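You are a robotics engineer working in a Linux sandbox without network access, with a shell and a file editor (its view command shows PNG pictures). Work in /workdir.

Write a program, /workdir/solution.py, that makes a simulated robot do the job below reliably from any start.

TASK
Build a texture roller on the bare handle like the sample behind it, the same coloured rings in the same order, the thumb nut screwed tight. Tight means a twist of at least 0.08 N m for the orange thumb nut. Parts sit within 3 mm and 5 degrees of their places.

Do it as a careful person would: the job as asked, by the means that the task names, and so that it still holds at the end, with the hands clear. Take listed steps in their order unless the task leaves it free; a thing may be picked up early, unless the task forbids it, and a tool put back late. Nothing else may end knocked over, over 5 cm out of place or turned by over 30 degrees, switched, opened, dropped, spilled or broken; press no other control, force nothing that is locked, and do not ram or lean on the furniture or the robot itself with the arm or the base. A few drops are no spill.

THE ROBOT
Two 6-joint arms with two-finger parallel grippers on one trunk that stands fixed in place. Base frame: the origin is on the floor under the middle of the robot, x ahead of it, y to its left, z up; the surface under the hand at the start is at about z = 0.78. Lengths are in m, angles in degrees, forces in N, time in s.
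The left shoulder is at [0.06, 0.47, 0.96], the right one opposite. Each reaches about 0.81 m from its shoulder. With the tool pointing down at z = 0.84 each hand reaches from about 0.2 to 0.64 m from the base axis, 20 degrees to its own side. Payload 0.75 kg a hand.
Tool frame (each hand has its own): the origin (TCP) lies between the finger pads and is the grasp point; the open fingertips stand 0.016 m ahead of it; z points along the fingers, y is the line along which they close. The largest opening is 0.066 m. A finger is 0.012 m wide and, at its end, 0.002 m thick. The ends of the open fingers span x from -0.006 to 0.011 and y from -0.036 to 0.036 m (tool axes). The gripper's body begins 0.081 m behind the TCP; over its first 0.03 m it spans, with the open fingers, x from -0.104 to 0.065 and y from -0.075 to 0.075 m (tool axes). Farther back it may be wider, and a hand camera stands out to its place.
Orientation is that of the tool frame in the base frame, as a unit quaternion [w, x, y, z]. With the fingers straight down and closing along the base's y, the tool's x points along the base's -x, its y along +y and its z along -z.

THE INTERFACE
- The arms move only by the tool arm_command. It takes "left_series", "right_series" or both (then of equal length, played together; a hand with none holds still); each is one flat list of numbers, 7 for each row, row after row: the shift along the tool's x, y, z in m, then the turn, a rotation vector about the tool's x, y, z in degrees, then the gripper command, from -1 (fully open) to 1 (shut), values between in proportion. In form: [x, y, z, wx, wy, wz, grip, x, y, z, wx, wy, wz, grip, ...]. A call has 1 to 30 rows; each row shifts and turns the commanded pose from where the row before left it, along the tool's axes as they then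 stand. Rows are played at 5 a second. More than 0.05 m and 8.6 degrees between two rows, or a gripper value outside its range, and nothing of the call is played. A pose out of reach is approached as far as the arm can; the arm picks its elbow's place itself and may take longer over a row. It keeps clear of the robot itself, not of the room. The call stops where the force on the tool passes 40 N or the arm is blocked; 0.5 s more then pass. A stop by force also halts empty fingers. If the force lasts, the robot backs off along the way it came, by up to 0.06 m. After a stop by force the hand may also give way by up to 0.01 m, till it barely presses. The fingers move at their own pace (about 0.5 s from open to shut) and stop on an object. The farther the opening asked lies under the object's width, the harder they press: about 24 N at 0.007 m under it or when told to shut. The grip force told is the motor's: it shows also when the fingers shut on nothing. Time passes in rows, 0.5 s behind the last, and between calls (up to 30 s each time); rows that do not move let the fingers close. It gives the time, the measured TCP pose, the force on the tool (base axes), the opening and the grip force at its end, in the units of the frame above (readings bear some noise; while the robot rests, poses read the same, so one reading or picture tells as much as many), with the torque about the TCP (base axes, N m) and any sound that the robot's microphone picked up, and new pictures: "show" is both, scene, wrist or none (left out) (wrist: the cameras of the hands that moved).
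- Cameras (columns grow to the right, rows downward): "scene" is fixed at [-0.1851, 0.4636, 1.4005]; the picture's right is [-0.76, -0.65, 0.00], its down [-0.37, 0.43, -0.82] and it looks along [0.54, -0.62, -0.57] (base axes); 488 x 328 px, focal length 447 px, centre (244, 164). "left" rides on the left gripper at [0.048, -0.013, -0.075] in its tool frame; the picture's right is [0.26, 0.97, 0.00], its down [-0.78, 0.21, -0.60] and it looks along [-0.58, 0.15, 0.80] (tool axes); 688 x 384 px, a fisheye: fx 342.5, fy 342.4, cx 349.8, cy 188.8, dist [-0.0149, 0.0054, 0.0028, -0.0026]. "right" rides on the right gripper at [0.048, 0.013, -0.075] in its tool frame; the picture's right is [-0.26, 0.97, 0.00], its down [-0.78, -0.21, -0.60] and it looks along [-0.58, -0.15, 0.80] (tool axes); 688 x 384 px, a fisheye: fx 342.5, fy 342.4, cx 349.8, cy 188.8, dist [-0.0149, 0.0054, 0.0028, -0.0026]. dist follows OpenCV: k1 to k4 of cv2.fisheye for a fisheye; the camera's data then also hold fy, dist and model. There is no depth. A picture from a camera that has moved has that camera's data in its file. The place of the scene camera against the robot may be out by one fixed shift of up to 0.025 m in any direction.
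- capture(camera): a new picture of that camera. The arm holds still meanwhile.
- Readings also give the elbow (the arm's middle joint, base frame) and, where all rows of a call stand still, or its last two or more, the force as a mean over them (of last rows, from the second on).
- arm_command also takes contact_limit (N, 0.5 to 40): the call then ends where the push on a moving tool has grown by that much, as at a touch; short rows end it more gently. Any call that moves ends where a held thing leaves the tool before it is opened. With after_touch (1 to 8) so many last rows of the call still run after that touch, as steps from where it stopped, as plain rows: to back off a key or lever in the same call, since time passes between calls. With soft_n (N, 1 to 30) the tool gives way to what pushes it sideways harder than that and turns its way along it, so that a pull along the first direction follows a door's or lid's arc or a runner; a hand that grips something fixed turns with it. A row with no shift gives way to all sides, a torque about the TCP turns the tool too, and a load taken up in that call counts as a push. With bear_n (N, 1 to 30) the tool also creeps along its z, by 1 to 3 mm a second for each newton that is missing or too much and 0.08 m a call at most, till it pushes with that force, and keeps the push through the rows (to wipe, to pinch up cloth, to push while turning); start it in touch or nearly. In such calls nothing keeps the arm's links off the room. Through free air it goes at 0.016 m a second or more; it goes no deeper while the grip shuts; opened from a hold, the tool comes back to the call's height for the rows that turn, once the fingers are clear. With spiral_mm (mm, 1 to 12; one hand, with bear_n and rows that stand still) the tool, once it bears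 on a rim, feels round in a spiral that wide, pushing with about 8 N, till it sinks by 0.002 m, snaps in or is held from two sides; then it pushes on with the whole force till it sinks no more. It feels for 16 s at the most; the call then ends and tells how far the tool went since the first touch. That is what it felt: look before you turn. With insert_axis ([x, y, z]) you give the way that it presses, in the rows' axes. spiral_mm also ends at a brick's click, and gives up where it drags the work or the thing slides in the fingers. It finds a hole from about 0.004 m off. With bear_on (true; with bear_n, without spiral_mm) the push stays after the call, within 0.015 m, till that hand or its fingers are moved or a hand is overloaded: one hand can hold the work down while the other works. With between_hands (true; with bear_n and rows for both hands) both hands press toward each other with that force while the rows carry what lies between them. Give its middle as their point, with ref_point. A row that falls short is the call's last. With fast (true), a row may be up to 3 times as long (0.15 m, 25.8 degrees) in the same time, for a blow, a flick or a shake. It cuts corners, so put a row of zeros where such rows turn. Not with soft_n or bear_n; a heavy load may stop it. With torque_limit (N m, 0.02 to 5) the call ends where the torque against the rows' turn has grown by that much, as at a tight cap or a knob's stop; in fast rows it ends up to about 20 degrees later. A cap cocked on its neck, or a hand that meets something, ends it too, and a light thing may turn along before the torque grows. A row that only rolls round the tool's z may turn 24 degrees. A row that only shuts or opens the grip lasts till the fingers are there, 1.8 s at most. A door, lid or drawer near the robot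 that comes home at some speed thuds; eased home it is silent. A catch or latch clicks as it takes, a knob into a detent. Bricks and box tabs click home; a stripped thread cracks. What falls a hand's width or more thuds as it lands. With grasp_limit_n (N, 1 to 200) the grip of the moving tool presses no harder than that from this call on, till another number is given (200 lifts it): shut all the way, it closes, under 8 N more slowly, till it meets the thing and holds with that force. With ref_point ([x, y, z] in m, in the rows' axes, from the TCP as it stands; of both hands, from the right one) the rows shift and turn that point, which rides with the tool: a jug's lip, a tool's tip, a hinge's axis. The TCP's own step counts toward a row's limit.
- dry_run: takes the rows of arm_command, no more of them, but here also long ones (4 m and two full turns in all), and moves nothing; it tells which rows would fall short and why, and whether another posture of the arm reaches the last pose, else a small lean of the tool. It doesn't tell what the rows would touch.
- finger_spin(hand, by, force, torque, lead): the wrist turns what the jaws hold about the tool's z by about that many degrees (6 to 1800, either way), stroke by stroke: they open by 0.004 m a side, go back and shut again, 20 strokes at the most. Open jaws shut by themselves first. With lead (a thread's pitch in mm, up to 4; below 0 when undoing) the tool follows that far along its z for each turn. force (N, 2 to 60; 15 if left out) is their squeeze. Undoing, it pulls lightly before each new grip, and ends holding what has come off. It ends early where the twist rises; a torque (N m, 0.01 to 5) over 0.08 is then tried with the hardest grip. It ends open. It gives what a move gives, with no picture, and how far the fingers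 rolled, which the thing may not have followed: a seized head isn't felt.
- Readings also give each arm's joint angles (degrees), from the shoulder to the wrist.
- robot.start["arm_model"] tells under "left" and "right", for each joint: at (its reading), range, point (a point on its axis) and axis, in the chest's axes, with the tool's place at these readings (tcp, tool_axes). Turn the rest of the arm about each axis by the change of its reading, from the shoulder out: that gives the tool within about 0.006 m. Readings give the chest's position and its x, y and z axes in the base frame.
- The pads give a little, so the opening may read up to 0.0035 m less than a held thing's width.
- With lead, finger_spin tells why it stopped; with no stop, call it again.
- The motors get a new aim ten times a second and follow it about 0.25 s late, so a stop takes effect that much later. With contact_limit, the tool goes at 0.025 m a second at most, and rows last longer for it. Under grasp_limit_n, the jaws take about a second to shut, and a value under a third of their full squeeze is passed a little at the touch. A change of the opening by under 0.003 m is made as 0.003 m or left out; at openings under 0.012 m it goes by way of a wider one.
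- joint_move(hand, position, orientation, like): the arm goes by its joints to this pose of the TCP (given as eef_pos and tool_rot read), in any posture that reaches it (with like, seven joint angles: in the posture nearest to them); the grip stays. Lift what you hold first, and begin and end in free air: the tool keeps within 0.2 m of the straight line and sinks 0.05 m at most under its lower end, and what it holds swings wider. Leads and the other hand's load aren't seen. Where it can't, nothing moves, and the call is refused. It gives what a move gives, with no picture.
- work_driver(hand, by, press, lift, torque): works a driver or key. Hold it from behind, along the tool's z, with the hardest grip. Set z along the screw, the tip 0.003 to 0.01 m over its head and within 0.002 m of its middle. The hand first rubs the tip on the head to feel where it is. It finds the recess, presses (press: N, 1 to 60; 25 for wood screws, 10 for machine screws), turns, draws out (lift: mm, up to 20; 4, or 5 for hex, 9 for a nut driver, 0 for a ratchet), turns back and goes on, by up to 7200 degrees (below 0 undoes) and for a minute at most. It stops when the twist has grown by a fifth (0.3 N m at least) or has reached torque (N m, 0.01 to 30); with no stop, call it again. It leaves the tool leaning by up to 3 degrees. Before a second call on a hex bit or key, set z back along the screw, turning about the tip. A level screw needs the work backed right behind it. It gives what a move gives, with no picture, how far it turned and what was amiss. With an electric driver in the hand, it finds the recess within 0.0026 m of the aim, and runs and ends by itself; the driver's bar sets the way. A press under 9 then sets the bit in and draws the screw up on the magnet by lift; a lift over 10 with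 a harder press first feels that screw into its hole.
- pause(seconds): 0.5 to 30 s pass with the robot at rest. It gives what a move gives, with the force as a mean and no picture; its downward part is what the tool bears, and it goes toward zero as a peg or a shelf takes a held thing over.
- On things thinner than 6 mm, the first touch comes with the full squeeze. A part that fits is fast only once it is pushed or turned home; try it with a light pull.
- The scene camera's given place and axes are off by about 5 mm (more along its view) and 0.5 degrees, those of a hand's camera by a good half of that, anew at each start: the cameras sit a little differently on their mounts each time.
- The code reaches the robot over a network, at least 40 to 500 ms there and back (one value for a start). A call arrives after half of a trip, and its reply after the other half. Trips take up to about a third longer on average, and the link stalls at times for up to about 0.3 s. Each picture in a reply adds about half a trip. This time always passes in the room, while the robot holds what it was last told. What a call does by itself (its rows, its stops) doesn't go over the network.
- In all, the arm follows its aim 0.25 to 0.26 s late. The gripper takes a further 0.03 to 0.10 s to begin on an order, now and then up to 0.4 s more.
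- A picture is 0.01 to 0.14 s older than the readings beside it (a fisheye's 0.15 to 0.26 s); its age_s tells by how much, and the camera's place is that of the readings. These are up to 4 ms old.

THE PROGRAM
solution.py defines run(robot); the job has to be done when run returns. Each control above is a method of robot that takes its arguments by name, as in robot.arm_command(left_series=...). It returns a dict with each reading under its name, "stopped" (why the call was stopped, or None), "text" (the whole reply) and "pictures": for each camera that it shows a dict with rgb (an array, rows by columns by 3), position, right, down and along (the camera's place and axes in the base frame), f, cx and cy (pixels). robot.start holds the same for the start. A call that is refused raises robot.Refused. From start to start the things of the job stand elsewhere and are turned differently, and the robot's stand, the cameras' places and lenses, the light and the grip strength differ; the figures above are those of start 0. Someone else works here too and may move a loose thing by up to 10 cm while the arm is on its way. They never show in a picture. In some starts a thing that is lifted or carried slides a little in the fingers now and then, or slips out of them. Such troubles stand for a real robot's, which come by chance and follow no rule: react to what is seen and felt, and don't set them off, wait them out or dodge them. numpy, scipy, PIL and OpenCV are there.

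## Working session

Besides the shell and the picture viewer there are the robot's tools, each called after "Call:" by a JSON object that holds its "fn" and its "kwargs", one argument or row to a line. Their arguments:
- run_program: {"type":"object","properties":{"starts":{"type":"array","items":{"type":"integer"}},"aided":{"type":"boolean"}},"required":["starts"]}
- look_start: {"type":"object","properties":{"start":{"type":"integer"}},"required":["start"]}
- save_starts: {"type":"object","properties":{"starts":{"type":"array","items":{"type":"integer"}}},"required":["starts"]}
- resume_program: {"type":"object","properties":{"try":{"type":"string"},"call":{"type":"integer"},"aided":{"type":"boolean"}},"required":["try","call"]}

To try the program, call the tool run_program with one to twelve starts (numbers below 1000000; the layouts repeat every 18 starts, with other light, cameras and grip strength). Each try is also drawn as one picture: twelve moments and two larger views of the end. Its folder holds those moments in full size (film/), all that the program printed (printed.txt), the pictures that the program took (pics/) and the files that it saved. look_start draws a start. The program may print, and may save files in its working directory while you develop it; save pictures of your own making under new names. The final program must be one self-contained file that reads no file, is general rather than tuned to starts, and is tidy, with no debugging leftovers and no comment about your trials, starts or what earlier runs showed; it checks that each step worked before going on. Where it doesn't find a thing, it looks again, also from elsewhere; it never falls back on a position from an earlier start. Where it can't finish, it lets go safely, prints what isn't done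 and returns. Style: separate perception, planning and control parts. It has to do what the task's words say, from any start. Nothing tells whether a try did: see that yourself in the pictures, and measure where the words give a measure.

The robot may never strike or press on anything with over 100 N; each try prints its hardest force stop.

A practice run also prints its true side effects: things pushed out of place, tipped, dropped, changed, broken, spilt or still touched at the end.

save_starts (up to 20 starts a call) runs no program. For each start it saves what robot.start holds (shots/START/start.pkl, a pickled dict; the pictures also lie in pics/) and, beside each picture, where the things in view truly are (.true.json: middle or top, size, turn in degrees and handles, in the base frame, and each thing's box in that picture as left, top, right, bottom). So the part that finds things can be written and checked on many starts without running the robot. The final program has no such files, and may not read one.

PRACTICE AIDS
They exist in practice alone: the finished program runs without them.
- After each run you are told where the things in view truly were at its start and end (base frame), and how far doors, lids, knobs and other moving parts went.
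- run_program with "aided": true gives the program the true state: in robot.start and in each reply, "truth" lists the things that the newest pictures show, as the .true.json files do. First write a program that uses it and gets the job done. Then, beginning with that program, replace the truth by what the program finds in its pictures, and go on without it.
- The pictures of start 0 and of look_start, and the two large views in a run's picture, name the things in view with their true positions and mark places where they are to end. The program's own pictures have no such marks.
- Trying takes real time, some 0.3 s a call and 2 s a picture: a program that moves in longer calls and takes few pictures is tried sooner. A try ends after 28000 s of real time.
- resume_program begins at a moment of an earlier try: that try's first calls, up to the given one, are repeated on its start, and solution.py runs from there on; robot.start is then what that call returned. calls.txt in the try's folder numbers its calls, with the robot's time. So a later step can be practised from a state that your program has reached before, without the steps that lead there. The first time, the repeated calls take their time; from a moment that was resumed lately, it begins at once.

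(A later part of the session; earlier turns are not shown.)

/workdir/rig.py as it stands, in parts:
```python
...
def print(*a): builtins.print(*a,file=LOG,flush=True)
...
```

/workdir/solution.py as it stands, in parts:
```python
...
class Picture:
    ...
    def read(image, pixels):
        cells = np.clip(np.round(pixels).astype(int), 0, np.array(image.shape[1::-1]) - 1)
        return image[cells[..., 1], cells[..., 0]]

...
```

```bash
cd /workdir && cmp solution.py cand_v7.py && echo same && python -c "import ast;ast.parse(open('solution.py').read());print('ok')" && wc -l solution.py && grep -nE "open\(|pickle|truth|\.json|np\.load|imread|imwrite|TODO|DEBUG" solution.py | head -20
```

```text
same
ok
2229 solution.py
```

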